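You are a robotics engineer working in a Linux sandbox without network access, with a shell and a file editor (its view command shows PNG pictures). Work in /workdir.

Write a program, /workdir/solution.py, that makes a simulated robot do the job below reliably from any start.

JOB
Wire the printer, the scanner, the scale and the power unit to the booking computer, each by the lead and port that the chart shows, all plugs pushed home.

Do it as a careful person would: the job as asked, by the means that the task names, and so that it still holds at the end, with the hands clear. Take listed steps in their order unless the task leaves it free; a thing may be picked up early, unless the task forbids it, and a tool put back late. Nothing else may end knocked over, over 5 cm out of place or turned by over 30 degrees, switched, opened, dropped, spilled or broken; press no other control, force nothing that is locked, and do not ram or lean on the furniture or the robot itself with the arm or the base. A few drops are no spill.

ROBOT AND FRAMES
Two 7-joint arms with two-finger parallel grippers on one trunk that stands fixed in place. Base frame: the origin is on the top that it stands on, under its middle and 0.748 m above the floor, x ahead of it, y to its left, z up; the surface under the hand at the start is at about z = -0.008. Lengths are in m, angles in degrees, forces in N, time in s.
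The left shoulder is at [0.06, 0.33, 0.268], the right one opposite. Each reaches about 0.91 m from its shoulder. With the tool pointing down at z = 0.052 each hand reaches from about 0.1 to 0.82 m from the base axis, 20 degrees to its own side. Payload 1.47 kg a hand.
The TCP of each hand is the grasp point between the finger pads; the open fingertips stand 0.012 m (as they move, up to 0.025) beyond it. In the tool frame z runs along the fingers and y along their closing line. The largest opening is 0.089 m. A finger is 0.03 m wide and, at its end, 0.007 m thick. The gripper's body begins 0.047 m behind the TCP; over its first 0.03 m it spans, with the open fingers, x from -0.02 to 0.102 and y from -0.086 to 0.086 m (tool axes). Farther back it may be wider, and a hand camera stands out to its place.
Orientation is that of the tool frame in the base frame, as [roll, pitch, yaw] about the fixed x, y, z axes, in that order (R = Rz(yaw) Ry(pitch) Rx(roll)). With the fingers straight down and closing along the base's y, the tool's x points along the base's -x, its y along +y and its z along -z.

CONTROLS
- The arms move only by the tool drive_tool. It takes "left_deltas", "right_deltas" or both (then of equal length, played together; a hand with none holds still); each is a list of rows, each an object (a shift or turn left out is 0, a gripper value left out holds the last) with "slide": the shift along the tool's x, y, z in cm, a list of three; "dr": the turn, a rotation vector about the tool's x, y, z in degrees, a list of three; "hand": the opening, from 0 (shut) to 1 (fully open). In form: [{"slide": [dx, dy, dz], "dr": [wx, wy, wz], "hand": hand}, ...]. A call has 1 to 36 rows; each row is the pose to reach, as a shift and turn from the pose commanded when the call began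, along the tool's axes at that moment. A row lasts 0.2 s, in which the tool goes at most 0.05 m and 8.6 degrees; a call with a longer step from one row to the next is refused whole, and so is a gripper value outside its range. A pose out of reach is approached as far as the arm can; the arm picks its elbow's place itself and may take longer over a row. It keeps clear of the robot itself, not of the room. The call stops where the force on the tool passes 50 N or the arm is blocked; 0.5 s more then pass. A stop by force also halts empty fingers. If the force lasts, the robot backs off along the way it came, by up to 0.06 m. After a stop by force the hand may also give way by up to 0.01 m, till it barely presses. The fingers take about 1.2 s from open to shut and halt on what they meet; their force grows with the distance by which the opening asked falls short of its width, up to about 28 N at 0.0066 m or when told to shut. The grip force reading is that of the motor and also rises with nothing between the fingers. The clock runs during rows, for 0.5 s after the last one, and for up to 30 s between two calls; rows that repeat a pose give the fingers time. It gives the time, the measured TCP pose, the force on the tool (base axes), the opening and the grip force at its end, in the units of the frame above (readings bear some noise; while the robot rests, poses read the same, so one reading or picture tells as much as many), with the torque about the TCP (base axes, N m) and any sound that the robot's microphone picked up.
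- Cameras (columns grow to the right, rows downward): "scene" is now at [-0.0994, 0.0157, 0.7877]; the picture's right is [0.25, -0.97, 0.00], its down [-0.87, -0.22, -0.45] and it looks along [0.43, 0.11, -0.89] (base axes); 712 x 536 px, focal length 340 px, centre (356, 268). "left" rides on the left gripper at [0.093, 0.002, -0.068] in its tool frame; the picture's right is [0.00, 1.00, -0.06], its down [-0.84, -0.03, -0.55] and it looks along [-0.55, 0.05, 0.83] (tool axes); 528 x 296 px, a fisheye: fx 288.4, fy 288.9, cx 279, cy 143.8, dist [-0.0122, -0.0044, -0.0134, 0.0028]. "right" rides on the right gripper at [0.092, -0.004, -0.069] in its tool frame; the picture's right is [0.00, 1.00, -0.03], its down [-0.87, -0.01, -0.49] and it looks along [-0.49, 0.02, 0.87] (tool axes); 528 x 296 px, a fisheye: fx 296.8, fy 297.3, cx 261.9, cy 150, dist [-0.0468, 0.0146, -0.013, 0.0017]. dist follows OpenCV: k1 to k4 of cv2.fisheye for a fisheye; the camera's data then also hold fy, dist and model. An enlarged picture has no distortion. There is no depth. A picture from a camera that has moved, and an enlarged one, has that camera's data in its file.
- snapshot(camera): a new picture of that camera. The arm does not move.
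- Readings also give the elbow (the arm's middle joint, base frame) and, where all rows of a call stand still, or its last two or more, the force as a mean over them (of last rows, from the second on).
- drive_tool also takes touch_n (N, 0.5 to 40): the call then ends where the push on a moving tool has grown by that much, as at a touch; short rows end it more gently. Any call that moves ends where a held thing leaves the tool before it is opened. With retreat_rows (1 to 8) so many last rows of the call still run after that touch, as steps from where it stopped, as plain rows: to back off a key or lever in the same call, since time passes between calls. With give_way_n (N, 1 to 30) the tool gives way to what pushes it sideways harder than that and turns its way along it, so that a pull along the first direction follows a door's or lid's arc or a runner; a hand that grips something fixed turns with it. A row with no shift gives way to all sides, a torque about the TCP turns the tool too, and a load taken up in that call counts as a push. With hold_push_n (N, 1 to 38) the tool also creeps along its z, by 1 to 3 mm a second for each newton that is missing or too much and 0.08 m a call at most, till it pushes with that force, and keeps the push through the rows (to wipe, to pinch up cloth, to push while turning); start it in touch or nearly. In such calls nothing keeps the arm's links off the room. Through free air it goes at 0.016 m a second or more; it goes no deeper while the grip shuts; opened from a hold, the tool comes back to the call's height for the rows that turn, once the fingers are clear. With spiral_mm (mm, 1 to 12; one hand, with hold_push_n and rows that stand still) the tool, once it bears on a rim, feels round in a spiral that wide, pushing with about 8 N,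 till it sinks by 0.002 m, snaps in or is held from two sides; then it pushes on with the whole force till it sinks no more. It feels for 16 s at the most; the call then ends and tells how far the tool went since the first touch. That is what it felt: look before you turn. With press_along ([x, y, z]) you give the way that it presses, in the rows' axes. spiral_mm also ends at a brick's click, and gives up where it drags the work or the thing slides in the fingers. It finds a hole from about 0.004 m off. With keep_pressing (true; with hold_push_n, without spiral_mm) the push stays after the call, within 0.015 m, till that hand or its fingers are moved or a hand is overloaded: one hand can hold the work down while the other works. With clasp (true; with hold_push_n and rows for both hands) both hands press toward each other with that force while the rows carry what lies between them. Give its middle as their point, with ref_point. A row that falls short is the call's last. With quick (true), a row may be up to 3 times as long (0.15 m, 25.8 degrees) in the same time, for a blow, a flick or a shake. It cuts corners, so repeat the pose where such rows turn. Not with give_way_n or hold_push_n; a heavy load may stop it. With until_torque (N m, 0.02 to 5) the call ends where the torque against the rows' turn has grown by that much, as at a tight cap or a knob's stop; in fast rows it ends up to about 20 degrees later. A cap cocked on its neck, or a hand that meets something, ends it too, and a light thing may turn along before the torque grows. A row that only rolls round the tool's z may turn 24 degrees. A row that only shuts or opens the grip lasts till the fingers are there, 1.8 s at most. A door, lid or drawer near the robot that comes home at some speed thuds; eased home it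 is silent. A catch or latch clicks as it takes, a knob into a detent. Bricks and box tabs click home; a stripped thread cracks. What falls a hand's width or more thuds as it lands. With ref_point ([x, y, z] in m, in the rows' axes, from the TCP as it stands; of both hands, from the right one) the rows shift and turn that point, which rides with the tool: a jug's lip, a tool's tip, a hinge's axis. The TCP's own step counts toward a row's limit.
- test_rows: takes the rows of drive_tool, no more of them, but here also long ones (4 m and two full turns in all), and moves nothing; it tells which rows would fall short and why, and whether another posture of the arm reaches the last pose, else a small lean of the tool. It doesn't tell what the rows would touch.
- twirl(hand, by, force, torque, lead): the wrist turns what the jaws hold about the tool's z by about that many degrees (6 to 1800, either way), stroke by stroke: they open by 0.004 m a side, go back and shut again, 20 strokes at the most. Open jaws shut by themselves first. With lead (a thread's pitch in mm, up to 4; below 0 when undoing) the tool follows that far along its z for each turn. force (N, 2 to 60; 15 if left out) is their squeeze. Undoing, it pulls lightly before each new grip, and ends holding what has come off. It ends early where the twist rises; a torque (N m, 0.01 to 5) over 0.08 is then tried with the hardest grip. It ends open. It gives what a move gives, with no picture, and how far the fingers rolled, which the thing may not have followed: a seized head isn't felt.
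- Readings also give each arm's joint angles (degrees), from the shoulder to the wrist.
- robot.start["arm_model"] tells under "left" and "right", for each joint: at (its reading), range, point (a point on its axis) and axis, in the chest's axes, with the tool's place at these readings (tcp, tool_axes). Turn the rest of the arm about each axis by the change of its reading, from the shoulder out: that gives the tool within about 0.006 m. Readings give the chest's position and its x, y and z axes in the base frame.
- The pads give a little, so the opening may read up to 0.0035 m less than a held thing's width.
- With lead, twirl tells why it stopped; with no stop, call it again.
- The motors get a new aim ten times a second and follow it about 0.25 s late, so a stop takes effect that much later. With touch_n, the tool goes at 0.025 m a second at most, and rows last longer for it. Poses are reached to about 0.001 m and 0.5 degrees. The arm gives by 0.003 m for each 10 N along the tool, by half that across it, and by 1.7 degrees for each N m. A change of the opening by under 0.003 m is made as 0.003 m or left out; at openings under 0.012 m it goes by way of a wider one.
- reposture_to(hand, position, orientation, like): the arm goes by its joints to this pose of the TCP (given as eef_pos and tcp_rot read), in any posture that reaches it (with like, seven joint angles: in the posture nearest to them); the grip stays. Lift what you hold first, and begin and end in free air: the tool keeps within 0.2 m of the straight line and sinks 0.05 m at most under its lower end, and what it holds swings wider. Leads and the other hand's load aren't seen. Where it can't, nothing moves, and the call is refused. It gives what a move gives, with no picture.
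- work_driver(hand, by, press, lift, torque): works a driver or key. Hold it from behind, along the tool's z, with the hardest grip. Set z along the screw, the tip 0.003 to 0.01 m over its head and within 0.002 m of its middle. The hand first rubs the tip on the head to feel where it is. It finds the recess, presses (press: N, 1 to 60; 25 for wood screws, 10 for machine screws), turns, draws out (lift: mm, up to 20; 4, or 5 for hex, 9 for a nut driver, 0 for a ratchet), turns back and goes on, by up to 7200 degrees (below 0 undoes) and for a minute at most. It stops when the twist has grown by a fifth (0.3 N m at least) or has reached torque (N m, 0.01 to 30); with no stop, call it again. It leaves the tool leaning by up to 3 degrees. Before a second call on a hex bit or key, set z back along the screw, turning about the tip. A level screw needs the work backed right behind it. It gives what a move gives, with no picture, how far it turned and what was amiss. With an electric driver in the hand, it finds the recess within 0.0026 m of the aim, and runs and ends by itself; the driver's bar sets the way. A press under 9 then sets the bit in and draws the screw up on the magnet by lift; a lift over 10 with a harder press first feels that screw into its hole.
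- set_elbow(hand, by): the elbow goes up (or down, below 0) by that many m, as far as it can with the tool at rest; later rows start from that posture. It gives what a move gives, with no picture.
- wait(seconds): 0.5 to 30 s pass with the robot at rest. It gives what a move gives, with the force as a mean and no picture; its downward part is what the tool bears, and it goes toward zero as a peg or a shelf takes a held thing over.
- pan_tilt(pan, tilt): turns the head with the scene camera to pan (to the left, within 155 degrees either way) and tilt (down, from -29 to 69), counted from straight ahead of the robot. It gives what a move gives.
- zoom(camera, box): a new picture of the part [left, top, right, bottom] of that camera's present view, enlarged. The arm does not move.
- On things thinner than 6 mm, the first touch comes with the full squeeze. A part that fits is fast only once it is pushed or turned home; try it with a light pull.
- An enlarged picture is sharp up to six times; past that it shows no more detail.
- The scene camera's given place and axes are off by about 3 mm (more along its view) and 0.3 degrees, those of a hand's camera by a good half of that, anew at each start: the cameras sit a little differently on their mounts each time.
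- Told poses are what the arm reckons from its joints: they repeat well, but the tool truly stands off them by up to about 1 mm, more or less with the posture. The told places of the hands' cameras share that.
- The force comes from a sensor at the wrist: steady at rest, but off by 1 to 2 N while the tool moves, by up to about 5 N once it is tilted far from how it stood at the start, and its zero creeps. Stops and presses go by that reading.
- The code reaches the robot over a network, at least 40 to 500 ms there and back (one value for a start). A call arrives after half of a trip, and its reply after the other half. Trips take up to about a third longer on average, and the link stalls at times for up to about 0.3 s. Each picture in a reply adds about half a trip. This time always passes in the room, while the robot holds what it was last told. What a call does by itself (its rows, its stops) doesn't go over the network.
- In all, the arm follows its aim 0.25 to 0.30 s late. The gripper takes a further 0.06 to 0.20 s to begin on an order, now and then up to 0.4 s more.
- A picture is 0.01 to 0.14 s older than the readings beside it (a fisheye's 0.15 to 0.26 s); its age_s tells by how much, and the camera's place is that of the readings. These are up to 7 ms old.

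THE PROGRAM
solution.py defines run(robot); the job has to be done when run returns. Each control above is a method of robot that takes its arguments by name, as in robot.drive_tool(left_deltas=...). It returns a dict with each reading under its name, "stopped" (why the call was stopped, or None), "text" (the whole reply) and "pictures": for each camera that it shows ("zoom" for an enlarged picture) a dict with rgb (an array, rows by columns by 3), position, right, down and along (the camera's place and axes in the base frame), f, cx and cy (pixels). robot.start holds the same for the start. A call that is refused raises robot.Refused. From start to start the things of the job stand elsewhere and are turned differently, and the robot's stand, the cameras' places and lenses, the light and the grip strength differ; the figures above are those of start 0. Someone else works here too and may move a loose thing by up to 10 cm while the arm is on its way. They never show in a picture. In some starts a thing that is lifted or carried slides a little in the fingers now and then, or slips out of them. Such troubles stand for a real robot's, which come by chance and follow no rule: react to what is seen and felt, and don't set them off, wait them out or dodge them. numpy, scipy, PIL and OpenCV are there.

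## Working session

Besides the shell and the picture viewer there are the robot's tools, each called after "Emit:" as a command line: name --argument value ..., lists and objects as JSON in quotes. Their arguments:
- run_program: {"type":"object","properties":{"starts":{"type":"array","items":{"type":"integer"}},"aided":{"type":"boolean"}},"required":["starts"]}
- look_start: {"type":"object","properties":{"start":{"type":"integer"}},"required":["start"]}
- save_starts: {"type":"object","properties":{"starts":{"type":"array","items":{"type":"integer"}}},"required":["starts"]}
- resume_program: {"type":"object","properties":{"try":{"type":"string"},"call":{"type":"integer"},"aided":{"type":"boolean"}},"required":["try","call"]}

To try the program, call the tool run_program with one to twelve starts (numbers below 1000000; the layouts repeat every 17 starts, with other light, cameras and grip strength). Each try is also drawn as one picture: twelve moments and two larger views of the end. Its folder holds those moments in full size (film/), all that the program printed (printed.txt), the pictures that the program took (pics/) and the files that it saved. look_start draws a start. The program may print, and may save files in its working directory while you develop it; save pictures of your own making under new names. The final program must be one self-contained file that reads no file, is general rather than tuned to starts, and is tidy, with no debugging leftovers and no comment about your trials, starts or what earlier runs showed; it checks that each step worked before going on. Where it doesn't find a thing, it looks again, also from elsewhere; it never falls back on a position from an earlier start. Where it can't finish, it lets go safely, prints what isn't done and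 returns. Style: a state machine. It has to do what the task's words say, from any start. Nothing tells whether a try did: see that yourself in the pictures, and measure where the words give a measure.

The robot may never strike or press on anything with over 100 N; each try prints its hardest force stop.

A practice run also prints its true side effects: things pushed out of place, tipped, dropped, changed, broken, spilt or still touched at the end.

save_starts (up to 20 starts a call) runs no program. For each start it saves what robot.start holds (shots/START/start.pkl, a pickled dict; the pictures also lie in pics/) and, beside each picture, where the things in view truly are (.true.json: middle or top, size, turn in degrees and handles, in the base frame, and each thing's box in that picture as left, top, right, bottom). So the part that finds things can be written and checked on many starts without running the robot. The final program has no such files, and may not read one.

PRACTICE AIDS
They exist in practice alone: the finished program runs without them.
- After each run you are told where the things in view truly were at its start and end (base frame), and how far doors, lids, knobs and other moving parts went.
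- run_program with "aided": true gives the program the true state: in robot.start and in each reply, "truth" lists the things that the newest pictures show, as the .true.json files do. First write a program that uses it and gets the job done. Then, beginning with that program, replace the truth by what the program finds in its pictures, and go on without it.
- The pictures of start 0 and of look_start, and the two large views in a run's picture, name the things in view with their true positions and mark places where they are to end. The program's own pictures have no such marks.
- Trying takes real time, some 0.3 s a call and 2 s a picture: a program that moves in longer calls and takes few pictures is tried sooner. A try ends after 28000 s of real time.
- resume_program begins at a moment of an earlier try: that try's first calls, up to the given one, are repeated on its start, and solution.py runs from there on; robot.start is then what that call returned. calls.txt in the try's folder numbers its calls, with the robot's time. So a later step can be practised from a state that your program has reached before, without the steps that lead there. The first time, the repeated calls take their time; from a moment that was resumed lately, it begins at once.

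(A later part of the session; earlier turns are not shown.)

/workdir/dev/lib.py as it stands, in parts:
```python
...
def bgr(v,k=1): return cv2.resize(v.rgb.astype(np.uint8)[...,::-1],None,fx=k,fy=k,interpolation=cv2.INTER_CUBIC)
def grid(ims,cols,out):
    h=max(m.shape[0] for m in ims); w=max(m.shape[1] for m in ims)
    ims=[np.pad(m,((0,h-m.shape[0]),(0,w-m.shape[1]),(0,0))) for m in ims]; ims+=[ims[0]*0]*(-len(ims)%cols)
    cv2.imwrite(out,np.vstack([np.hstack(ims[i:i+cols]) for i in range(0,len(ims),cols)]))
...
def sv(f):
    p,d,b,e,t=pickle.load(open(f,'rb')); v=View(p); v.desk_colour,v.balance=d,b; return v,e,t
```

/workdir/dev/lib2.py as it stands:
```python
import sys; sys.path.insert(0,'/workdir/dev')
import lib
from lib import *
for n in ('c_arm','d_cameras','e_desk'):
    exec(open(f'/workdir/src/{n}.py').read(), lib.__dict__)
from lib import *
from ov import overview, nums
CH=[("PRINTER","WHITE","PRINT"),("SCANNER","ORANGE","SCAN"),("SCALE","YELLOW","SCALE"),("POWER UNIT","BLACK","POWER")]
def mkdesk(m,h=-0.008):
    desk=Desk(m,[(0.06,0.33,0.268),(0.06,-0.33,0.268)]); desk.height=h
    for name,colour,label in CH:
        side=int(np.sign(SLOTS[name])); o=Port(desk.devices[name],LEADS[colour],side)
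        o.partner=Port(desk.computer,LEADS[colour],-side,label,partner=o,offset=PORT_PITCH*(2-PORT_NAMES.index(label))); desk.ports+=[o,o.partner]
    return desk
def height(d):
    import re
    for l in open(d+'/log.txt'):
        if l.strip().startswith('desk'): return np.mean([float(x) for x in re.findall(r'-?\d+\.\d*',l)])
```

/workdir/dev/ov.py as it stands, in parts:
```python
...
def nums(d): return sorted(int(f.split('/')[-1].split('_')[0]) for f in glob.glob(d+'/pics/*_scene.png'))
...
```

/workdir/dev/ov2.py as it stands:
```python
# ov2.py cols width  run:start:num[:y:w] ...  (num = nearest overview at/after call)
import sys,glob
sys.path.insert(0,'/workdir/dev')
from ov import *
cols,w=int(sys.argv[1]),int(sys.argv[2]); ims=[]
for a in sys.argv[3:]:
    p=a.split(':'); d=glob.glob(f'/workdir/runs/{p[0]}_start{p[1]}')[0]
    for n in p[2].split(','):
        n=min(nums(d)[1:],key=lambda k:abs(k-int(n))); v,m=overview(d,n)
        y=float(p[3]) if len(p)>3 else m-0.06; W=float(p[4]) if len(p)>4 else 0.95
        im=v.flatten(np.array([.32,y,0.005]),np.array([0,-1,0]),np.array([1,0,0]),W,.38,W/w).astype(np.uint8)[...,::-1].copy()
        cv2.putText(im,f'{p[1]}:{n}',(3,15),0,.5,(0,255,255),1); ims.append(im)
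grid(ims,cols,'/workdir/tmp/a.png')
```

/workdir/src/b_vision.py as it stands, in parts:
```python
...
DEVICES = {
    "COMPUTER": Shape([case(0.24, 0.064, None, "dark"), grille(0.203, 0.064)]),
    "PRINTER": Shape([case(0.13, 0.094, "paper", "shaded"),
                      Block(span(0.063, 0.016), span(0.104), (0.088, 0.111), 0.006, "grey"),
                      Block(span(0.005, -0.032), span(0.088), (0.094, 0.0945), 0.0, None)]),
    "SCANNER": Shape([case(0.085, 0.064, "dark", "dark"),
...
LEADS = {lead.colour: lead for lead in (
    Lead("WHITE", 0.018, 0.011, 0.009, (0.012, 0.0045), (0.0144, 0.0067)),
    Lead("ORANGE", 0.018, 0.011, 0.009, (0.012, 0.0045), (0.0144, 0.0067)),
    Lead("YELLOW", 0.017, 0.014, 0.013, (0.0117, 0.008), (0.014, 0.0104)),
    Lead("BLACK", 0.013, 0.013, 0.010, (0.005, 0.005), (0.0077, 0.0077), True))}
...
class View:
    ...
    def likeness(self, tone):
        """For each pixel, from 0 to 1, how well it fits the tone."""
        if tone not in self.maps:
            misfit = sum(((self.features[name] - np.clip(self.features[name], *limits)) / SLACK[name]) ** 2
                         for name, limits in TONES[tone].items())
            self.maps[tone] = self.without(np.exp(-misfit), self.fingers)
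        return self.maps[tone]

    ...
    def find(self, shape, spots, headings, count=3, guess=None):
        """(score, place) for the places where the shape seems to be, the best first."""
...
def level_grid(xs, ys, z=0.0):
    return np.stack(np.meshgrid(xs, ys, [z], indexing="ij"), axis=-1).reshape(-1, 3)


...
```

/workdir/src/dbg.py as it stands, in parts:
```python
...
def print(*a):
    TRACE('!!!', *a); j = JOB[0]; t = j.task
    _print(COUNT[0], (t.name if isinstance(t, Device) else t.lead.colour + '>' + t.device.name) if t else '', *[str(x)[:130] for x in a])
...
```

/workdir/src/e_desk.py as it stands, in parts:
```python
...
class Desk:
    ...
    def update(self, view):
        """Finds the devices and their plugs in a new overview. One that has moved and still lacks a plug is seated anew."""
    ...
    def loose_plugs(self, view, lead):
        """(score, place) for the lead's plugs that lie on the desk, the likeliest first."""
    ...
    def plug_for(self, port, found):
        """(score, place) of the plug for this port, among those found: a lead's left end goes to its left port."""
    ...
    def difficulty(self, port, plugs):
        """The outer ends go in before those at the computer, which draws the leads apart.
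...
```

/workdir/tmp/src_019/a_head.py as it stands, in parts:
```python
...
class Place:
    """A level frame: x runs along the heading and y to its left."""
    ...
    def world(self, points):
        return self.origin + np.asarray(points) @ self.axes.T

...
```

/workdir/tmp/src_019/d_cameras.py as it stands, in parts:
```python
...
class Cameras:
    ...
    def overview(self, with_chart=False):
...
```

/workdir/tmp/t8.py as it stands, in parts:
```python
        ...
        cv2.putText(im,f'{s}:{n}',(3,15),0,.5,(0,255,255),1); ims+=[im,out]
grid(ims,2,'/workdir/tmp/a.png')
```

Emit:
run_program --starts '[26,27,28,29,30,31,32,33]' --aided true

```text
start 26: the program ran to its end; ended at 1337 s after 888 calls; force stops 0; side effects: none; picture: runs/023_start26/film.png
truly, at the start (base frame, m): white lead middle [0.282, 0.031, 0.003]; white plug middle [0.297, 0.246, 0.005], turned 26.0 degrees; white plug middle [0.267, -0.184, 0.005], turned -155.0 degrees; orange lead middle [0.353, 0.117, 0.003]; orange plug middle [0.387, 0.326, 0.005], turned -9.0 degrees; orange plug middle [0.318, -0.092, 0.005], turned 172.0 degrees; yellow lead middle [0.337, -0.094, 0.003]; yellow plug middle [0.393, 0.092, 0.007], turned -44.0 degrees; yellow plug middle [0.312, -0.295, 0.007], turned 169.0 degrees; black lead middle [0.202, -0.193, 0.003]; black plug middle [0.253, 0.033, 0.006], turned -42.0 degrees; black plug middle [0.273, -0.416, 0.006], turned -139.0 degrees; desk scanner middle [0.492, 0.192, 0.083], turned -111.0 degrees; waybill printer middle [0.507, 0.336, 0.055], turned -108.0 degrees; desk scale middle [0.438, -0.231, 0.035], turned -101.0 degrees; booking computer middle [0.473, -0.011, 0.032], turned -101.0 degrees
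truly, at the end (base frame, m): white lead middle [0.332, 0.198, 0.016]; white plug middle [0.45, 0.323, 0.035], turned -95.0 degrees; white plug middle [0.425, 0.091, 0.036], turned -95.0 degrees; orange lead middle [0.329, 0.125, 0.019]; orange plug middle [0.436, 0.189, 0.036], turned -96.0 degrees; orange plug middle [0.415, 0.0, 0.036], turned -96.0 degrees; yellow lead middle [0.301, -0.132, 0.018]; yellow plug middle [0.412, -0.047, 0.035], turned -94.0 degrees; yellow plug middle [0.392, -0.227, 0.036], turned -96.0 degrees; black lead middle [0.349, -0.17, 0.027]; black plug middle [0.405, -0.091, 0.036], turned -97.0 degrees; black plug middle [0.376, -0.362, 0.036], turned -98.0 degrees
888  All plugs are home.

start 27: the program ran to its end; ended at 1228 s after 787 calls; force stops 0; side effects: none; picture: runs/023_start27/film.png
truly, at the start (base frame, m): white lead middle [0.3, 0.211, -0.003]; white plug middle [0.359, 0.435, -0.001], turned -15.0 degrees; white plug middle [0.241, -0.013, -0.001], turned 165.0 degrees; orange lead middle [0.253, 0.038, -0.001]; orange plug middle [0.342, 0.21, -0.001], turned -59.0 degrees; orange plug middle [0.184, -0.154, -0.001], turned 144.0 degrees; yellow lead middle [0.29, -0.139, -0.003]; yellow plug middle [0.354, 0.039, 0.001], turned -15.0 degrees; yellow plug middle [0.346, -0.29, 0.001], turned -114.0 degrees; black lead middle [0.29, -0.174, 0.0]; black plug middle [0.326, 0.069, 0.0], turned -8.0 degrees; black plug middle [0.25, -0.415, 0.0], turned 162.0 degrees; desk scanner middle [0.458, 0.187, 0.077], turned -111.0 degrees; waybill printer middle [0.471, 0.347, 0.049], turned -133.0 degrees; booking computer middle [0.474, -0.02, 0.026], turned -94.0 degrees; desk scale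 middle [0.458, -0.242, 0.029], turned -94.0 degrees
truly, at the end (base frame, m): white lead middle [0.298, 0.213, 0.009]; white plug middle [0.429, 0.31, 0.029], turned -93.0 degrees; white plug middle [0.386, 0.088, 0.028], turned -94.0 degrees; orange lead middle [0.297, 0.102, 0.01]; orange plug middle [0.419, 0.175, 0.029], turned -94.0 degrees; orange plug middle [0.379, -0.003, 0.028], turned -95.0 degrees; yellow lead middle [0.285, -0.14, 0.01]; yellow plug middle [0.378, -0.05, 0.029], turned -95.0 degrees; yellow plug middle [0.391, -0.237, 0.029], turned -94.0 degrees; black lead middle [0.308, -0.194, 0.023]; black plug middle [0.372, -0.095, 0.028], turned -94.0 degrees; black plug middle [0.379, -0.376, 0.03], turned -95.0 degrees
787  All plugs are home.

start 28: the program ran to its end; ended at 939 s after 541 calls; force stops 3, the hardest at 50 N; side effects: none; picture: runs/023_start28/film.png
truly, at the start (base frame, m): white lead middle [0.164, 0.122, -0.005]; white plug middle [0.235, 0.321, -0.002], turned 14.0 degrees; white plug middle [0.18, -0.078, -0.002], turned -142.0 degrees; orange lead middle [0.292, 0.166, -0.005]; orange plug middle [0.305, 0.356, -0.002], turned -29.0 degrees; orange plug middle [0.314, -0.026, -0.002], turned 157.0 degrees; yellow lead middle [0.346, -0.072, -0.004]; yellow plug middle [0.388, 0.122, -0.001], turned -26.0 degrees; yellow plug middle [0.325, -0.271, -0.001], turned 165.0 degrees; black lead middle [0.25, -0.107, -0.004]; black plug middle [0.255, 0.138, -0.001], turned -5.0 degrees; black plug middle [0.25, -0.351, -0.001], turned -179.0 degrees; desk scanner middle [0.406, 0.244, 0.075], turned -90.0 degrees; desk scale middle [0.445, -0.187, 0.028], turned -95.0 degrees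; waybill printer middle [0.422, 0.406, 0.048], turned -111.0 degrees; booking computer middle [0.474, 0.045, 0.024], turned -92.0 degrees
truly, at the end (base frame, m): white lead middle [0.164, 0.122, -0.005]; white plug middle [0.235, 0.321, -0.002], turned 14.0 degrees; white plug middle [0.18, -0.078, -0.002], turned -142.0 degrees; orange lead middle [0.292, 0.166, -0.005]; orange plug middle [0.305, 0.356, -0.002], turned -29.0 degrees; orange plug middle [0.314, -0.026, -0.002], turned 157.0 degrees; yellow lead middle [0.346, -0.072, -0.004]; yellow plug middle [0.388, 0.122, -0.001], turned -26.0 degrees; yellow plug middle [0.325, -0.271, -0.001], turned 165.0 degrees; black lead middle [0.25, -0.107, -0.004]; black plug middle [0.255, 0.138, -0.001], turned -5.0 degrees; black plug middle [0.25, -0.351, -0.001], turned -179.0 degrees
65 COMPUTER seat_device: the right arm was stopped: stopped in row 1 (right hand): the force on the tool changed by as much as was asked; the 
108 COMPUTER seat_device: the right arm was stopped: stopped in row 1 (right hand): the force on the tool changed by as much as was asked; the 
155 COMPUTER seat_device: the right arm was stopped: stopped in row 1 (right hand): the force on the tool changed by as much as was asked; the 
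197 COMPUTER seat_device: the right arm was stopped: stopped in row 3 (right hand): the force on the tool passed its limit at 50 N (the reading
242 COMPUTER seat_device: the right arm was stopped: stopped in row 3 (right hand): the force on the tool passed its limit at 50 N (the reading
285 COMPUTER seat_device: the right arm was stopped: stopped in row 1 (right hand): the force on the tool changed by as much as was asked; the 
328 COMPUTER seat_device: the right arm was stopped: stopped in row 1 (right hand): the force on the tool changed by as much as was asked; the 
371 COMPUTER seat_device: the right arm was stopped: stopped in row 1 (right hand): the force on the tool changed by as much as was asked; the 
414 COMPUTER seat_device: the right arm was stopped: stopped in row 1 (right hand): the force on the tool changed by as much as was asked; the 
457 COMPUTER seat_device: the right arm was stopped: stopped in row 3 (right hand): the force on the tool passed its limit at 50 N (the reading
537 SCANNER find_ports: a port is not where it should be
541 SCANNER Not done: the WHITE lead at the PRINTER, the WHITE lead at the COMPUTER, the ORANGE lead at the SCANNER, the ORANGE lead at the CO

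start 29: the program did not end by itself; ended at 367 s after 228 calls; force stops 1, the hardest at 50 N; side effects: none; picture: runs/023_start29/film.png
truly, at the start (base frame, m): white lead middle [0.258, -0.17, -0.001]; white plug middle [0.297, 0.021, 0.001], turned -51.0 degrees; white plug middle [0.21, -0.362, 0.001], turned 130.0 degrees; orange lead middle [0.366, -0.164, -0.001]; orange plug middle [0.336, 0.04, 0.001], turned 12.0 degrees; orange plug middle [0.397, -0.36, 0.001], turned -155.0 degrees; yellow lead middle [0.391, -0.424, -0.001]; yellow plug middle [0.362, -0.225, 0.003], turned 3.0 degrees; yellow plug middle [0.364, -0.612, 0.003], turned 143.0 degrees; black lead middle [0.306, -0.368, -0.001]; black plug middle [0.297, -0.121, 0.002], turned 2.0 degrees; black plug middle [0.315, -0.614, 0.002], turned -178.0 degrees; desk scanner middle [0.432, -0.059, 0.079], turned -85.0 degrees; waybill printer middle [0.467, 0.077, 0.051], turned -83.0 degrees; booking computer middle [0.476, -0.251, 0.028], turned -86.0 degrees
truly, at the end (base frame, m): white lead middle [0.258, -0.17, -0.001]; white plug middle [0.297, 0.021, 0.001], turned -51.0 degrees; white plug middle [0.21, -0.362, 0.001], turned 130.0 degrees; orange lead middle [0.366, -0.164, -0.001]; orange plug middle [0.336, 0.04, 0.001], turned 12.0 degrees; orange plug middle [0.397, -0.36, 0.001], turned -155.0 degrees; yellow lead middle [0.391, -0.424, -0.001]; yellow plug middle [0.362, -0.225, 0.003], turned 3.0 degrees; yellow plug middle [0.364, -0.612, 0.003], turned 143.0 degrees; black lead middle [0.306, -0.368, -0.001]; black plug middle [0.297, -0.121, 0.002], turned 2.0 degrees; black plug middle [0.315, -0.614, 0.002], turned -178.0 degrees

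start 30: the program ran to its end; ended at 1320 s after 895 calls; force stops 1, the hardest at 50 N; side effects: none; picture: runs/023_start30/film.png
truly, at the start (base frame, m): white lead middle [0.35, 0.097, -0.004]; white plug middle [0.271, 0.31, -0.001], turned 35.0 degrees; white plug middle [0.353, -0.117, -0.001], turned 148.0 degrees; orange lead middle [0.245, 0.102, -0.004]; orange plug middle [0.233, 0.314, -0.001], turned 1.0 degrees; orange plug middle [0.26, -0.109, -0.001], turned -176.0 degrees; yellow lead middle [0.286, -0.052, -0.003]; yellow plug middle [0.265, 0.15, 0.0], turned 6.0 degrees; yellow plug middle [0.341, -0.241, 0.0], turned -137.0 degrees; black lead middle [0.272, -0.03, -0.004]; black plug middle [0.25, 0.216, 0.0], turned 3.0 degrees; black plug middle [0.296, -0.275, 0.0], turned -175.0 degrees; desk scale middle [0.48, -0.18, 0.029], turned -93.0 degrees; desk scanner middle [0.443, 0.233, 0.076], turned -83.0 degrees; booking computer middle [0.481, 0.038, 0.025], turned -85.0 degrees; wiring chart middle [0.645, -0.01, 0.126], turned -86.0 degrees
truly, at the end (base frame, m): white lead middle [0.287, 0.236, 0.009]; white plug middle [0.385, 0.361, 0.029], turned -85.0 degrees; white plug middle [0.405, 0.123, 0.029], turned -85.0 degrees; orange lead middle [0.303, 0.123, 0.011]; orange plug middle [0.396, 0.229, 0.029], turned -85.0 degrees; orange plug middle [0.413, 0.032, 0.029], turned -85.0 degrees; yellow lead middle [0.324, -0.112, 0.012]; yellow plug middle [0.419, -0.014, 0.029], turned -85.0 degrees; yellow plug middle [0.433, -0.187, 0.029], turned -85.0 degrees; black lead middle [0.321, -0.206, 0.009]; black plug middle [0.421, -0.06, 0.029], turned -85.0 degrees; black plug middle [0.443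, -0.326, 0.029], turned -85.0 degrees
895  All plugs are home.

start 31: the program ran to its end; ended at 1736 s after 981 calls; force stops 0; side effects: none; picture: runs/023_start31/film.png
truly, at the start (base frame, m): white lead middle [0.172, 0.155, -0.002]; white plug middle [0.188, 0.374, -0.001], turned 18.0 degrees; white plug middle [0.125, -0.057, -0.001], turned -156.0 degrees; orange lead middle [0.228, 0.104, -0.003]; orange plug middle [0.164, 0.305, -0.001], turned 18.0 degrees; orange plug middle [0.291, -0.098, -0.001], turned -162.0 degrees; yellow lead middle [0.384, -0.148, -0.003]; yellow plug middle [0.383, 0.056, 0.001], turned 0.0 degrees; yellow plug middle [0.386, -0.351, 0.001], turned -180.0 degrees; black lead middle [0.286, -0.12, -0.003]; black plug middle [0.315, 0.124, 0.0], turned 6.0 degrees; black plug middle [0.249, -0.362, 0.0], turned 162.0 degrees; desk scanner middle [0.454, 0.212, 0.077], turned -91.0 degrees; desk scale middle [0.457, -0.202, 0.029], turned -89.0 degrees; wiring chart middle [0.632, -0.059, 0.126], turned -88.0 degrees; booking computer middle [0.465, 0.02, 0.026], turned -88.0 degrees
truly, at the end (base frame, m): white lead middle [0.287, 0.236, 0.011]; white plug middle [0.383, 0.348, 0.03], turned -88.0 degrees; white plug middle [0.393, 0.112, 0.029], turned -88.0 degrees; orange lead middle [0.29, 0.113, 0.009]; orange plug middle [0.389, 0.21, 0.029], turned -88.0 degrees; orange plug middle [0.396, 0.02, 0.029], turned -88.0 degrees; yellow lead middle [0.306, -0.008, 0.017]; yellow plug middle [0.4, -0.026, 0.03], turned -88.0 degrees; yellow plug middle [0.353, -0.125, 0.03], turned -146.0 degrees; black lead middle [0.297, -0.213, 0.009]; black plug middle [0.4, -0.072, 0.03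], turned -88.0 degrees; black plug middle [0.412, -0.354, 0.03], turned -88.0 degrees
141 PRINTER lift_device: the left arm was stopped: stopped in row 3 (left hand): the held thing left the tool; the commanded pose is now the m
624 YELLOW>COMPUTER reel_in: neither the YELLOW plug nor its cord can be got at
981  All plugs are home.

start 32: the program ran to its end; ended at 1470 s after 952 calls; force stops 0; side effects: none; picture: runs/023_start32/film.png
truly, at the start (base frame, m): white lead middle [0.303, 0.378, -0.001]; white plug middle [0.227, 0.587, 0.002], turned 41.0 degrees; white plug middle [0.308, 0.15, 0.002], turned -178.0 degrees; orange lead middle [0.255, 0.122, 0.0]; orange plug middle [0.251, 0.325, 0.002], turned 15.0 degrees; orange plug middle [0.147, -0.027, 0.002], turned 105.0 degrees; yellow lead middle [0.373, 0.041, 0.0]; yellow plug middle [0.352, 0.239, 0.003], turned 8.0 degrees; yellow plug middle [0.304, -0.123, 0.003], turned 111.0 degrees; black lead middle [0.223, -0.024, 0.0]; black plug middle [0.186, 0.194, 0.003], turned 67.0 degrees; black plug middle [0.271, -0.25, 0.003], turned -137.0 degrees; wiring chart middle [0.639, 0.038, 0.129], turned -89.0 degrees; booking computer middle [0.466, 0.111, 0.028], turned -89.0 degrees; desk scale middle [0.456, -0.099, 0.032], turned -86.0 degrees; desk scanner middle [0.449, 0.306, 0.079], turned -96.0 degrees
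truly, at the end (base frame, m): white lead middle [0.284, 0.32, 0.014]; white plug middle [0.391, 0.432, 0.032], turned -89.0 degrees; white plug middle [0.395, 0.201, 0.032], turned -89.0 degrees; orange lead middle [0.329, 0.168, 0.018]; orange plug middle [0.393, 0.3, 0.032], turned -88.0 degrees; orange plug middle [0.305, 0.158, 0.008], turned 48.0 degrees; yellow lead middle [0.312, 0.027, 0.007]; yellow plug middle [0.279, 0.178, 0.006], turned -48.0 degrees; yellow plug middle [0.403, -0.099, 0.032], turned -89.0 degrees; black lead middle [0.326, -0.072, 0.012]; black plug middle [0.399, 0.018, 0.032], turned -90.0 degrees; black plug middle [0.403, -0.25, 0.032], turned -89.0 degrees
662 YELLOW>COMPUTER fetch_plug: the fingers do not get down beside the plug
684 ORANGE>COMPUTER reel_in: neither the ORANGE plug nor its cord can be got at
802 YELLOW>COMPUTER reel_in: neither the YELLOW plug nor its cord can be got at
828 ORANGE>COMPUTER shift_plug: the plug is not in the fingers by itself and by its sides
840 ORANGE>COMPUTER reel_in: neither the ORANGE plug nor its cord can be got at
857 YELLOW>COMPUTER fetch_plug: the fingers do not get down beside the plug
886 ORANGE>COMPUTER shift_plug: the plug is not in the fingers by itself and by its sides
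894 YELLOW>COMPUTER reel_in: neither the YELLOW plug nor its cord can be got at
903 ORANGE>COMPUTER reel_in: neither the ORANGE plug nor its cord can be got at
920 YELLOW>COMPUTER fetch_plug: the fingers do not get down beside the plug
947 ORANGE>COMPUTER shift_plug: the plug is not in the fingers by itself and by its sides
952 ORANGE>COMPUTER Not done: the ORANGE lead at the COMPUTER, the YELLOW lead at the COMPUTER.

start 33: the program ran to its end; ended at 1574 s after 830 calls; force stops 0; side effects: none; picture: runs/023_start33/film.png
truly, at the start (base frame, m): white lead middle [0.305, -0.148, 0.003]; white plug middle [0.331, 0.07, 0.005], turned 11.0 degrees; white plug middle [0.238, -0.359, 0.005], turned 175.0 degrees; orange lead middle [0.336, -0.203, 0.004]; orange plug middle [0.277, -0.003, 0.005], turned 28.0 degrees; orange plug middle [0.371, -0.41, 0.005], turned -171.0 degrees; yellow lead middle [0.252, -0.526, 0.003]; yellow plug middle [0.286, -0.329, 0.007], turned -17.0 degrees; yellow plug middle [0.277, -0.724, 0.007], turned -162.0 degrees; black lead middle [0.323, -0.453, 0.003]; black plug middle [0.299, -0.218, 0.007], turned 12.0 degrees; black plug middle [0.307, -0.696, 0.006], turned 178.0 degrees; waybill printer middle [0.458, -0.069, 0.055], turned -87.0 degrees; desk scanner middle [0.446, -0.21, 0.083], turned -87.0 degrees; power unit middle [0.401, -0.821, 0.035], turned -82.0 degrees; desk scale middle [0.427, -0.633, 0.035], turned -89.0 degrees
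truly, at the end (base frame, m): white lead middle [0.287, -0.189, 0.016]; white plug middle [0.393, -0.068, 0.036], turned -91.0 degrees; white plug middle [0.39, -0.314, 0.036], turned -91.0 degrees; orange lead middle [0.297, -0.287, 0.016]; orange plug middle [0.391, -0.208, 0.036], turned -91.0 degrees; orange plug middle [0.389, -0.406, 0.036], turned -91.0 degrees; yellow lead middle [0.288, -0.538, 0.019]; yellow plug middle [0.39, -0.452, 0.036], turned -91.0 degrees; yellow plug middle [0.387, -0.631, 0.036], turned -91.0 degrees; black lead middle [0.276, -0.633, 0.015]; black plug middle [0.388, -0.498, 0.036], turned -91.0 degrees; black plug middle [0.384, -0.768, 0.036], turned -91.0 degrees
830  All plugs are home.
```

```bash
cd /workdir && sed -n '/^2[0-9] .*choose/,/^6[0-9] .*recover/p' runs/023_start28/log.txt | cut -c1-420 | head -12; echo; tail -8 runs/023_start29/log.txt | cut -c1-330; tail -3 runs/023_start29/calls.txt; cat runs/023_start29/printed.txt | tail -3; echo; grep -h -A1 "passed its limit" runs/023_start{29,30}/log.txt | cut -c1-420; python - <<'E'
import cv2,glob
print(sorted(glob.glob('/workdir/runs/023_start28/film/*'))[:3])
E
```

```text
22 t49 choose 
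29 t56 seat_device COMPUTER
   begin right 0 0.04 [  29.    9.   17.  100.   -3.   72. -132.]
   look [-15.4  78.6] 0.1
   press 4.7:-0/-0/-0 4.6:5/-2/2 4.7:7/-2/1 4.6:11/-2/2 4.6:15/-3/2 4.6:18/-2/3 4.5:22/-3/3 4.5:26/-3/2 4.5:29/-2/2 4.5:33/-2/3
   press 4.6:1/-1/0 4.6:6/-0/2 4.6:11/-2/4 4.6:16/-3/4 4.7:19/-1/3 4.8:22/-2/3 4.7:24/-1/1 4.7:29/-3/4 4.6:33/-2/4
   !!! seat_device: the right arm was stopped: stopped in row 1 (right hand): the force on the tool changed by as much as was asked; the commanded pose now lies on the row's line, as far along as the tool got
65 t123 recover COMPUTER

   look [1.1 2.7] 0.1
201 t330 seat_device POWER UNIT
   begin right 0 0.07 [-70.   4.  37. 106.  -3.  71. 144.]
   look [-0.5  0.3] -0.4
   press 0.6:-0/-0/0 2.0:3/-0/1 3.3:7/1/3 4.9:7/-1/2 4.9:13/1/4 4.9:17/1/4 4.9:24/1/4
   seated POWER UNIT [  -0.6 -359.7    0. ] 3.26
219 t359 find_ports POWER UNIT
   port 0.77 [ 0.  -0.2 -2. ]
226 366.7 s zoom
227 366.9 s zoom
228 367.1 s zoom

     50 r [437.8, -250.7, 55.9] e [-19.9, -2.7, -4.7] F [-4.8, -0.8, 6.7] 0.0 stopped in row 4 (right hand): the force on the tool passed its limit at 50 N (the readings are from 
   press 2.6:0/0/-0 2.9:6/1/3 3.6:10/-0/4 6.0:12/0/5 8.5:12/1/4 11.2:14/-1/5 15.3:10/-0/2 16.3:16/2/6 17.4:16/2/2 17.4:28/-0/11 17.3:24/1/-0 16.9:36/1/9 16.9:25/2/-8 17.2:5/-0/7 17.1:10/1/7 17.1:13/0/3 17.3:18/-1/7 17.3:18/0/0 17.4:27/1/5 17.2:35/-1/10 17.3:26/0/-5 17.3:34/1/3
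--
     100 r [432.7, -176.7, 48.3] e [-10.5, 0.2, -2.5] F [-1.7, 0.4, -1.2] 0.0 stopped in row 3 (right hand): the force on the tool passed its limit at 50 N (the readings are from 
   press 1.1:1/-0/-1 1.1:7/-1/4 1.1:13/0/5 5.1:9/-1/1 8.1:9/1/2 10.5:10/1/1 12.7:12/-0/4 13.6:15/-1/4 15.2:17/-4/4 17.1:1/0/-1 17.2:4/-0/1 17.2:10/-2/4 17.2:15/-0/5 17.2:19/1/5 21.1:16/-4/2 21.2:22/-2/4 21.2:25/-1/4
['/workdir/runs/023_start28/film/00_0s.png', '/workdir/runs/023_start28/film/01_42s.png', '/workdir/runs/023_start28/film/02_93s.png']
```

```bash
cd /workdir && grep -h "look \[" runs/023_start28/log.txt | tr '\n' ' '; cat > tmp/t12.py <<'E'
import sys,time; sys.path.insert(0,'/workdir/dev')
from lib2 import *
ims=[]
d='/workdir/runs/023_start28'
f=sorted(glob.glob(d+'/*_device.pkl'))[0]; v,e,t=sv(f); sh=DEVICES['COMPUTER']; guess=Place(e[1],e[2]); steps=np.arange(-0.1,0.101,0.01)
print([(round(s,2),p.origin.round(3),round(p.heading)) for s,p in v.find(sh,guess.world(level_grid(steps,steps)),guess.heading+np.arange(-24,25,12),guess=guess)],guess)
ims+=[bgr(v,1.0)]+[cv2.cvtColor((v.likeness(k)*255).astype(np.uint8),cv2.COLOR_GRAY2BGR) for k in ('grille','dark')]
grid(ims,3,'/workdir/tmp/a.png')
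d='/workdir/runs/023_start29'; print(nums(d))
v,m=overview(d,nums(d)[-1]); desk=mkdesk(m,height(d)); t0=time.time(); desk.update(v); desk.row=desk.computer.place
ports=desk.ports; loose={c:desk.loose_plugs(v,LEADS[c]) for c in LEADS}; plugs={p:desk.plug_for(p,loose[p.lead.colour])[1] for p in ports}
print([round(desk.difficulty(p,plugs),1) for p in ports],time.time()-t0)
E
timeout 300 python tmp/t12.py; ls -la --time-style=full-iso runs/023_start29/ | tail -9 | cut -c25-; ls -la --time-style=full-iso runs/023_start3?/log.txt | cut -c25-; free -m
```

```text
   look [-15.4  78.6] 0.1    look [-15.1  73.1] 0.2    look [-15.4  75.1] 0.2    look [-14.   75.4] 0.5    look [-14.5  74.8] 0.6    look [-14.3  75.3] 0.5    look [-13.9  75.4] 0.5    look [-14.1  75. ] 0.5    look [-14.6  75.3] 0.7    look [-15.1  77. ] 0.9    look [-14.5  -1. ] 0.3    look [-10.8  -1.7] 0.7    look [-9.1 -4.8] 2.3 [(np.float64(0.11), array([ 0.474,  0.124, -0.008]), -2), (np.float64(0.11), array([ 0.471,  0.043, -0.008]), -2), (np.float64(0.08), array([ 0.505,  0.052, -0.008]), 14), (np.float64(0.07), array([ 0.524,  0.132, -0.008]), -33)] Place(origin=array([ 0.48494995,  0.04478332, -0.008     ]), heading=np.float64(-1.7608276629692312))
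[0, 4, 33, 261]
[np.float64(2.7), np.float64(12.0), np.float64(2.6), np.float64(7.8), np.float64(0.5), np.float64(8.1), np.float64(2.8), np.float64(7.3)] 12.53729772567749
t  472025 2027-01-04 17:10:32.554090418 +0000 0207_device.pkl
t    4976 1970-01-01 00:00:00.000000000 +0000 calls.txt
t    4096 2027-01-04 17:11:17.032380583 +0000 film
t 1344695 1970-01-01 00:00:00.000000000 +0000 film.png
t    2852 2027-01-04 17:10:52.328379402 +0000 log.txt
t    4096 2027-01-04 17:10:59.602511943 +0000 pics
t       0 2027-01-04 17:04:09.040360123 +0000 printed.txt
t       0 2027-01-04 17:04:10.284360182 +0000 push.txt
t   95592 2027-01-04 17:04:08.667481333 +0000 solution.py
 11042 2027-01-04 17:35:32.872450182 +0000 runs/023_start30/log.txt
 13722 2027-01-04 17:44:53.052476962 +0000 runs/023_start31/log.txt
 14416 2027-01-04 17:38:31.748458733 +0000 runs/023_start32/log.txt
  8812 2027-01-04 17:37:33.424455945 +0000 runs/023_start33/log.txt
               total        used        free      shared  buff/cache   available
Mem:            3984         385        3240          13         587        3599
Swap:              0           0           0
```

```bash
cd /workdir && cat > tmp/t13.py <<'E'
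import sys,time,resource; sys.path.insert(0,'/workdir/dev')
from lib2 import *
def mem(s): print(s,resource.getrusage(0).ru_maxrss//1024,round(time.process_time(),1),end='; ')
d='/workdir/runs/023_start29'; mem('0')
v,m=overview(d,nums(d)[-1]); mem('ov'); desk=mkdesk(m,height(d)); v.features; mem('feat'); desk.update(v); mem('upd'); desk.row=desk.computer.place
ports=desk.ports; loose={c:desk.loose_plugs(v,LEADS[c]) for c in LEADS}; mem('loose'); plugs={p:desk.plug_for(p,loose[p.lead.colour])[1] for p in ports}
[desk.difficulty(p,plugs) for p in ports]; mem('diff')
E
python tmp/t13.py; dmesg 2>/dev/null | tail -3; cat /sys/fs/cgroup/memory.events /sys/fs/cgroup/memory.max 2>/dev/null; ls -la --time-style=full-iso runs/023_start*/push.txt runs/023_start*/solution.py | awk '{print $7,$9}' | cut -c1-8,25-
```

```text
0 97 0.5; ov 289 1.0; feat 366 1.2; upd 550 7.4; loose 564 13.2; diff 564 13.5; 17:38:03023_start26/push.txt
17:04:10023_start26/solution.py
17:32:52023_start27/push.txt
17:04:12023_start27/solution.py
17:03:53023_start28/push.txt
17:03:52023_start28/solution.py
17:04:10023_start29/push.txt
17:04:08023_start29/solution.py
17:35:18023_start30/push.txt
17:03:55023_start30/solution.py
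17:44:36023_start31/push.txt
17:04:12023_start31/solution.py
17:33:13023_start32/push.txt
17:03:55023_start32/solution.py
17:37:08023_start33/push.txt
17:03:55023_start33/solution.py
```

View /workdir/tmp/a.png

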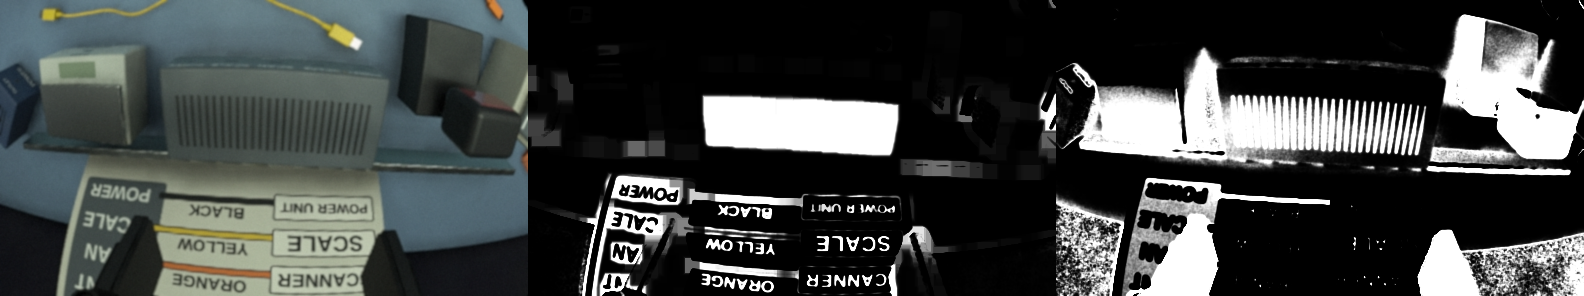

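```bash
cd /workdir && N=1300 python dev/lg.py 023 27 480 900; N=1500 python dev/lg.py 023 31 500 1000; N=1500 python dev/lg.py 023 32 480 830;  N=900 python dev/lg.py 023 26 560 900; for s in 27 31 32 26; do python dev/ov.py 023 $s; done
```

```text
== 27 (layout 10) 
484 Y>SCALE: 
494 Y>COMPU: SHIFT L0 hold 68 (0, 0) jam [-100 -80] 20 | 
522 B>COMPU: SHIFT R0 hold 115 (180, 0) jam [-150 10] 71 | 
550 W>COMPU: SEARCH L0 search -0.02 [] | L0 search 0.19 [(0.25, [0.23, -0.02])] | R0 ahead None tips 4.5 | out 8.2 | ok | 
616 O>COMPU: R2 ahead -6 tips 0.7 | ok | 
673 B>COMPU: L0 ok | 
729 Y>COMPU: R0 ahead None tips 4.4 | DRAG 4 [3.2 -3.1 -0.6] | out 11.3 | push 10.0:23 14.3:20* [-1 2.1] | moved COMPUTER [-26.5 9.1 0] -0.3 | !!!! All plugs are home. |  787 t1227
== 31 (layout 14) 
502 O>SCANN: SHIFT R2 ref | R2 ref | R2 ref | R2 ref | R2 ref | R4 ref | REEL R0 reel [0.223 0.07 -0.007] [0.057 -0.141 0] | cord gap 0.0036 | 
554 O>SCANN: L2f ahead 9 tips 0.8 | out 8.7 | ok | 
620 Y>COMPU: SHIFT R0 hold 20 None jam [-170 10] 23 | REEL !neither YELLOW plug nor its cord can be got at | 
632 O>COMPU: SEARCH L0 search -0.14 [(0.35, [0.28, -0.15]), (0.12, [0.27, -0.02])] | SHIFT L0 hold 136 (180, 0) jam [-170 -10] -69 | ahead None tips 4.9 | DRAG 4 [3.4 -8.3 -0.5] | DRAG 5 [6.3 -4.7 2.1] | gap 0.0188 | moved SCALE [-84.7 20.8 0] -59.7 | 
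664 Y>COMPU: SHIFT R0 hold 26 (0, -24) [-170 -60] 18 | ahead -9 tips 8.5 | gap 0.0192 | gap 0.0192 | 
694 B>COMPU: L0 ok | 
751 W>COMPU: SEARCH R0 search -0.01 [(0.12, [0.23, 0.24])] | L0 search 0.23 [] | L0 search 0.47 [(0.2, [0.38, 0.35]), (0.18, [0.31, 0.34]), (0.17, [0.06, 0.38])] | REEL L2f reel [0.271 0.298 -0.007] [0.03 0.03 0] | cord gap 0.0028 | 
797 W>COMPU: SEARCH R0 search 0.03 [(0.22, [0.14, 0.03]), (0.12, [0.16, 0.07])] | R0 ahead 30 tips 3.7 | out 10.9 | port 0.96 [0 3.4 0.8] | ok | 
861 O>COMPU: R0 port 1.0 [0 3.4 0.8] | ok | 
916 Y>COMPU: R0 port 0.98 [0 3.4 1] | push 11.2:35 16.0:28* [-0.6 -1.2] | !!!! All plugs are home. |  981 t1734
== 32 (layout 15) 
498 B>COMPU: ok | 
533 Y>COMPU: SHIFT L0 hold 57 (0, 0) jam [-170 -20] 29 | 
561 Y>COMPU: SHIFT L1 hold 176 (180, 0) jam [-170 -20] 23 | ahead -3 tips 1.5 | gap 0.0207 | gap 0.0207 | 
591 Y>COMPU: SHIFT L1 hold 184 (180, 0) jam [-170 -20] 22 | ahead 24 tips 1.6 | gap 0.0207 | gap 0.0207 | 
621 O>COMPU: SHIFT R0 hold 153 (0, 0) jam [-100 80] -164 | ahead 27 tips 1.3 | HEARD ['heard: thud'] | 
651 Y>COMPU: L1 plug 0.38 [-4 -1] 0 T[-1.6 0.2 3.2] -1.4 93 | ahead None tips 21.9 | !fingers do not get down beside plug | 
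670 O>COMPU: SEARCH L0 search 0.16 [(0.12, [0.35, 0.28])] | R0 search -0.06 [] | L0 search 0.42 [(0.14, [0.36, 0.3])] | REEL !neither ORANGE plug nor its cord can be got at | 
690 W>COMPU: SEARCH L0 search 0.43 [(0.29, [0.39, 0.45]), (0.13, [0.22, 0.32])] | R0 search -0.01 [] | L0 search 0.31 [(0.14, [0.23, 0.27])] | L0 search 0.55 [] | REEL L2f reel [0.268 0.216 -0.004] [0 0.192 0] | cord gap 0.0036 | 
742 W>COMPU: R2 ok | 
802 Y>COMPU: REEL !neither YELLOW plug nor its cord can be got at | 
807 O>COMPU: SEARCH L0 search 0.16 [(0.26, [0.3, 0.15]), (0.17, [0.32, 0.05]), (0.12, [0.34, 0.25])] | R0 short:row 10: the arm would meet the robot's body;  | SHIFT L0 plug 0.3 [3 -4] 6 T[-3.1 2.7 6.6] -24.1 79 | hold 108 (0, 0) [-170 -20] -200 | ahead None tips 5.5 | gap 0.0109 | !plug is not in fingers by itself and by its sides |  948 t1463
== 26 (layout 9) 
576 B>COMPU: 
586 Y>COMPU: R0 plug 0.53 [-4 -2] 0 T[2.9 -0.5 -0.1] 0.3 87 | ahead None tips 4.8 | DRAG 4 [2.4 -3.5 -1.1] | ok | moved COMPUTER [-19.6 3.7 0] -0.5 |  642 COMPUTE: L0 
715 W>COMPU: R0 ok | moved COMPUTER [1.5 -0.2 0] -0.4 |  772 COMPUTE: R0 
833 O>COMPU: R0 plug 0.65 [-1 -2] 0 T[2.6 -0 -0.6] -0.6 90 | ok | !!!! All plugs are home. |  888 t1336
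[0, 4, 33, 267, 326, 390, 415, 481, 539, 568, 597, 665, 723, 780, 839]
[0, 4, 35, 179, 255, 294, 354, 420, 484, 549, 602, 670, 682, 715, 745, 803, 850, 915, 971, 1037]
[0, 4, 33, 236, 300, 330, 394, 459, 515, 579, 608, 639, 670, 701, 720, 740, 793, 854, 859, 888, 898, 917, 946, 951, 961, 980]
[0, 4, 34, 281, 339, 404, 457, 517, 546, 575, 634, 691, 766, 824, 886, 942]
```

```bash
cd /workdir && python dev/ov2.py 4 390 023:27:539,597,780,839:-0.08:0.7 023:31:549,670,715,745:-0.05:0.7 023:32:515,579,608,701:0.08:0.7 023:26:517,575,634,691:-0.08:0.7
```

```text
(no output)
```

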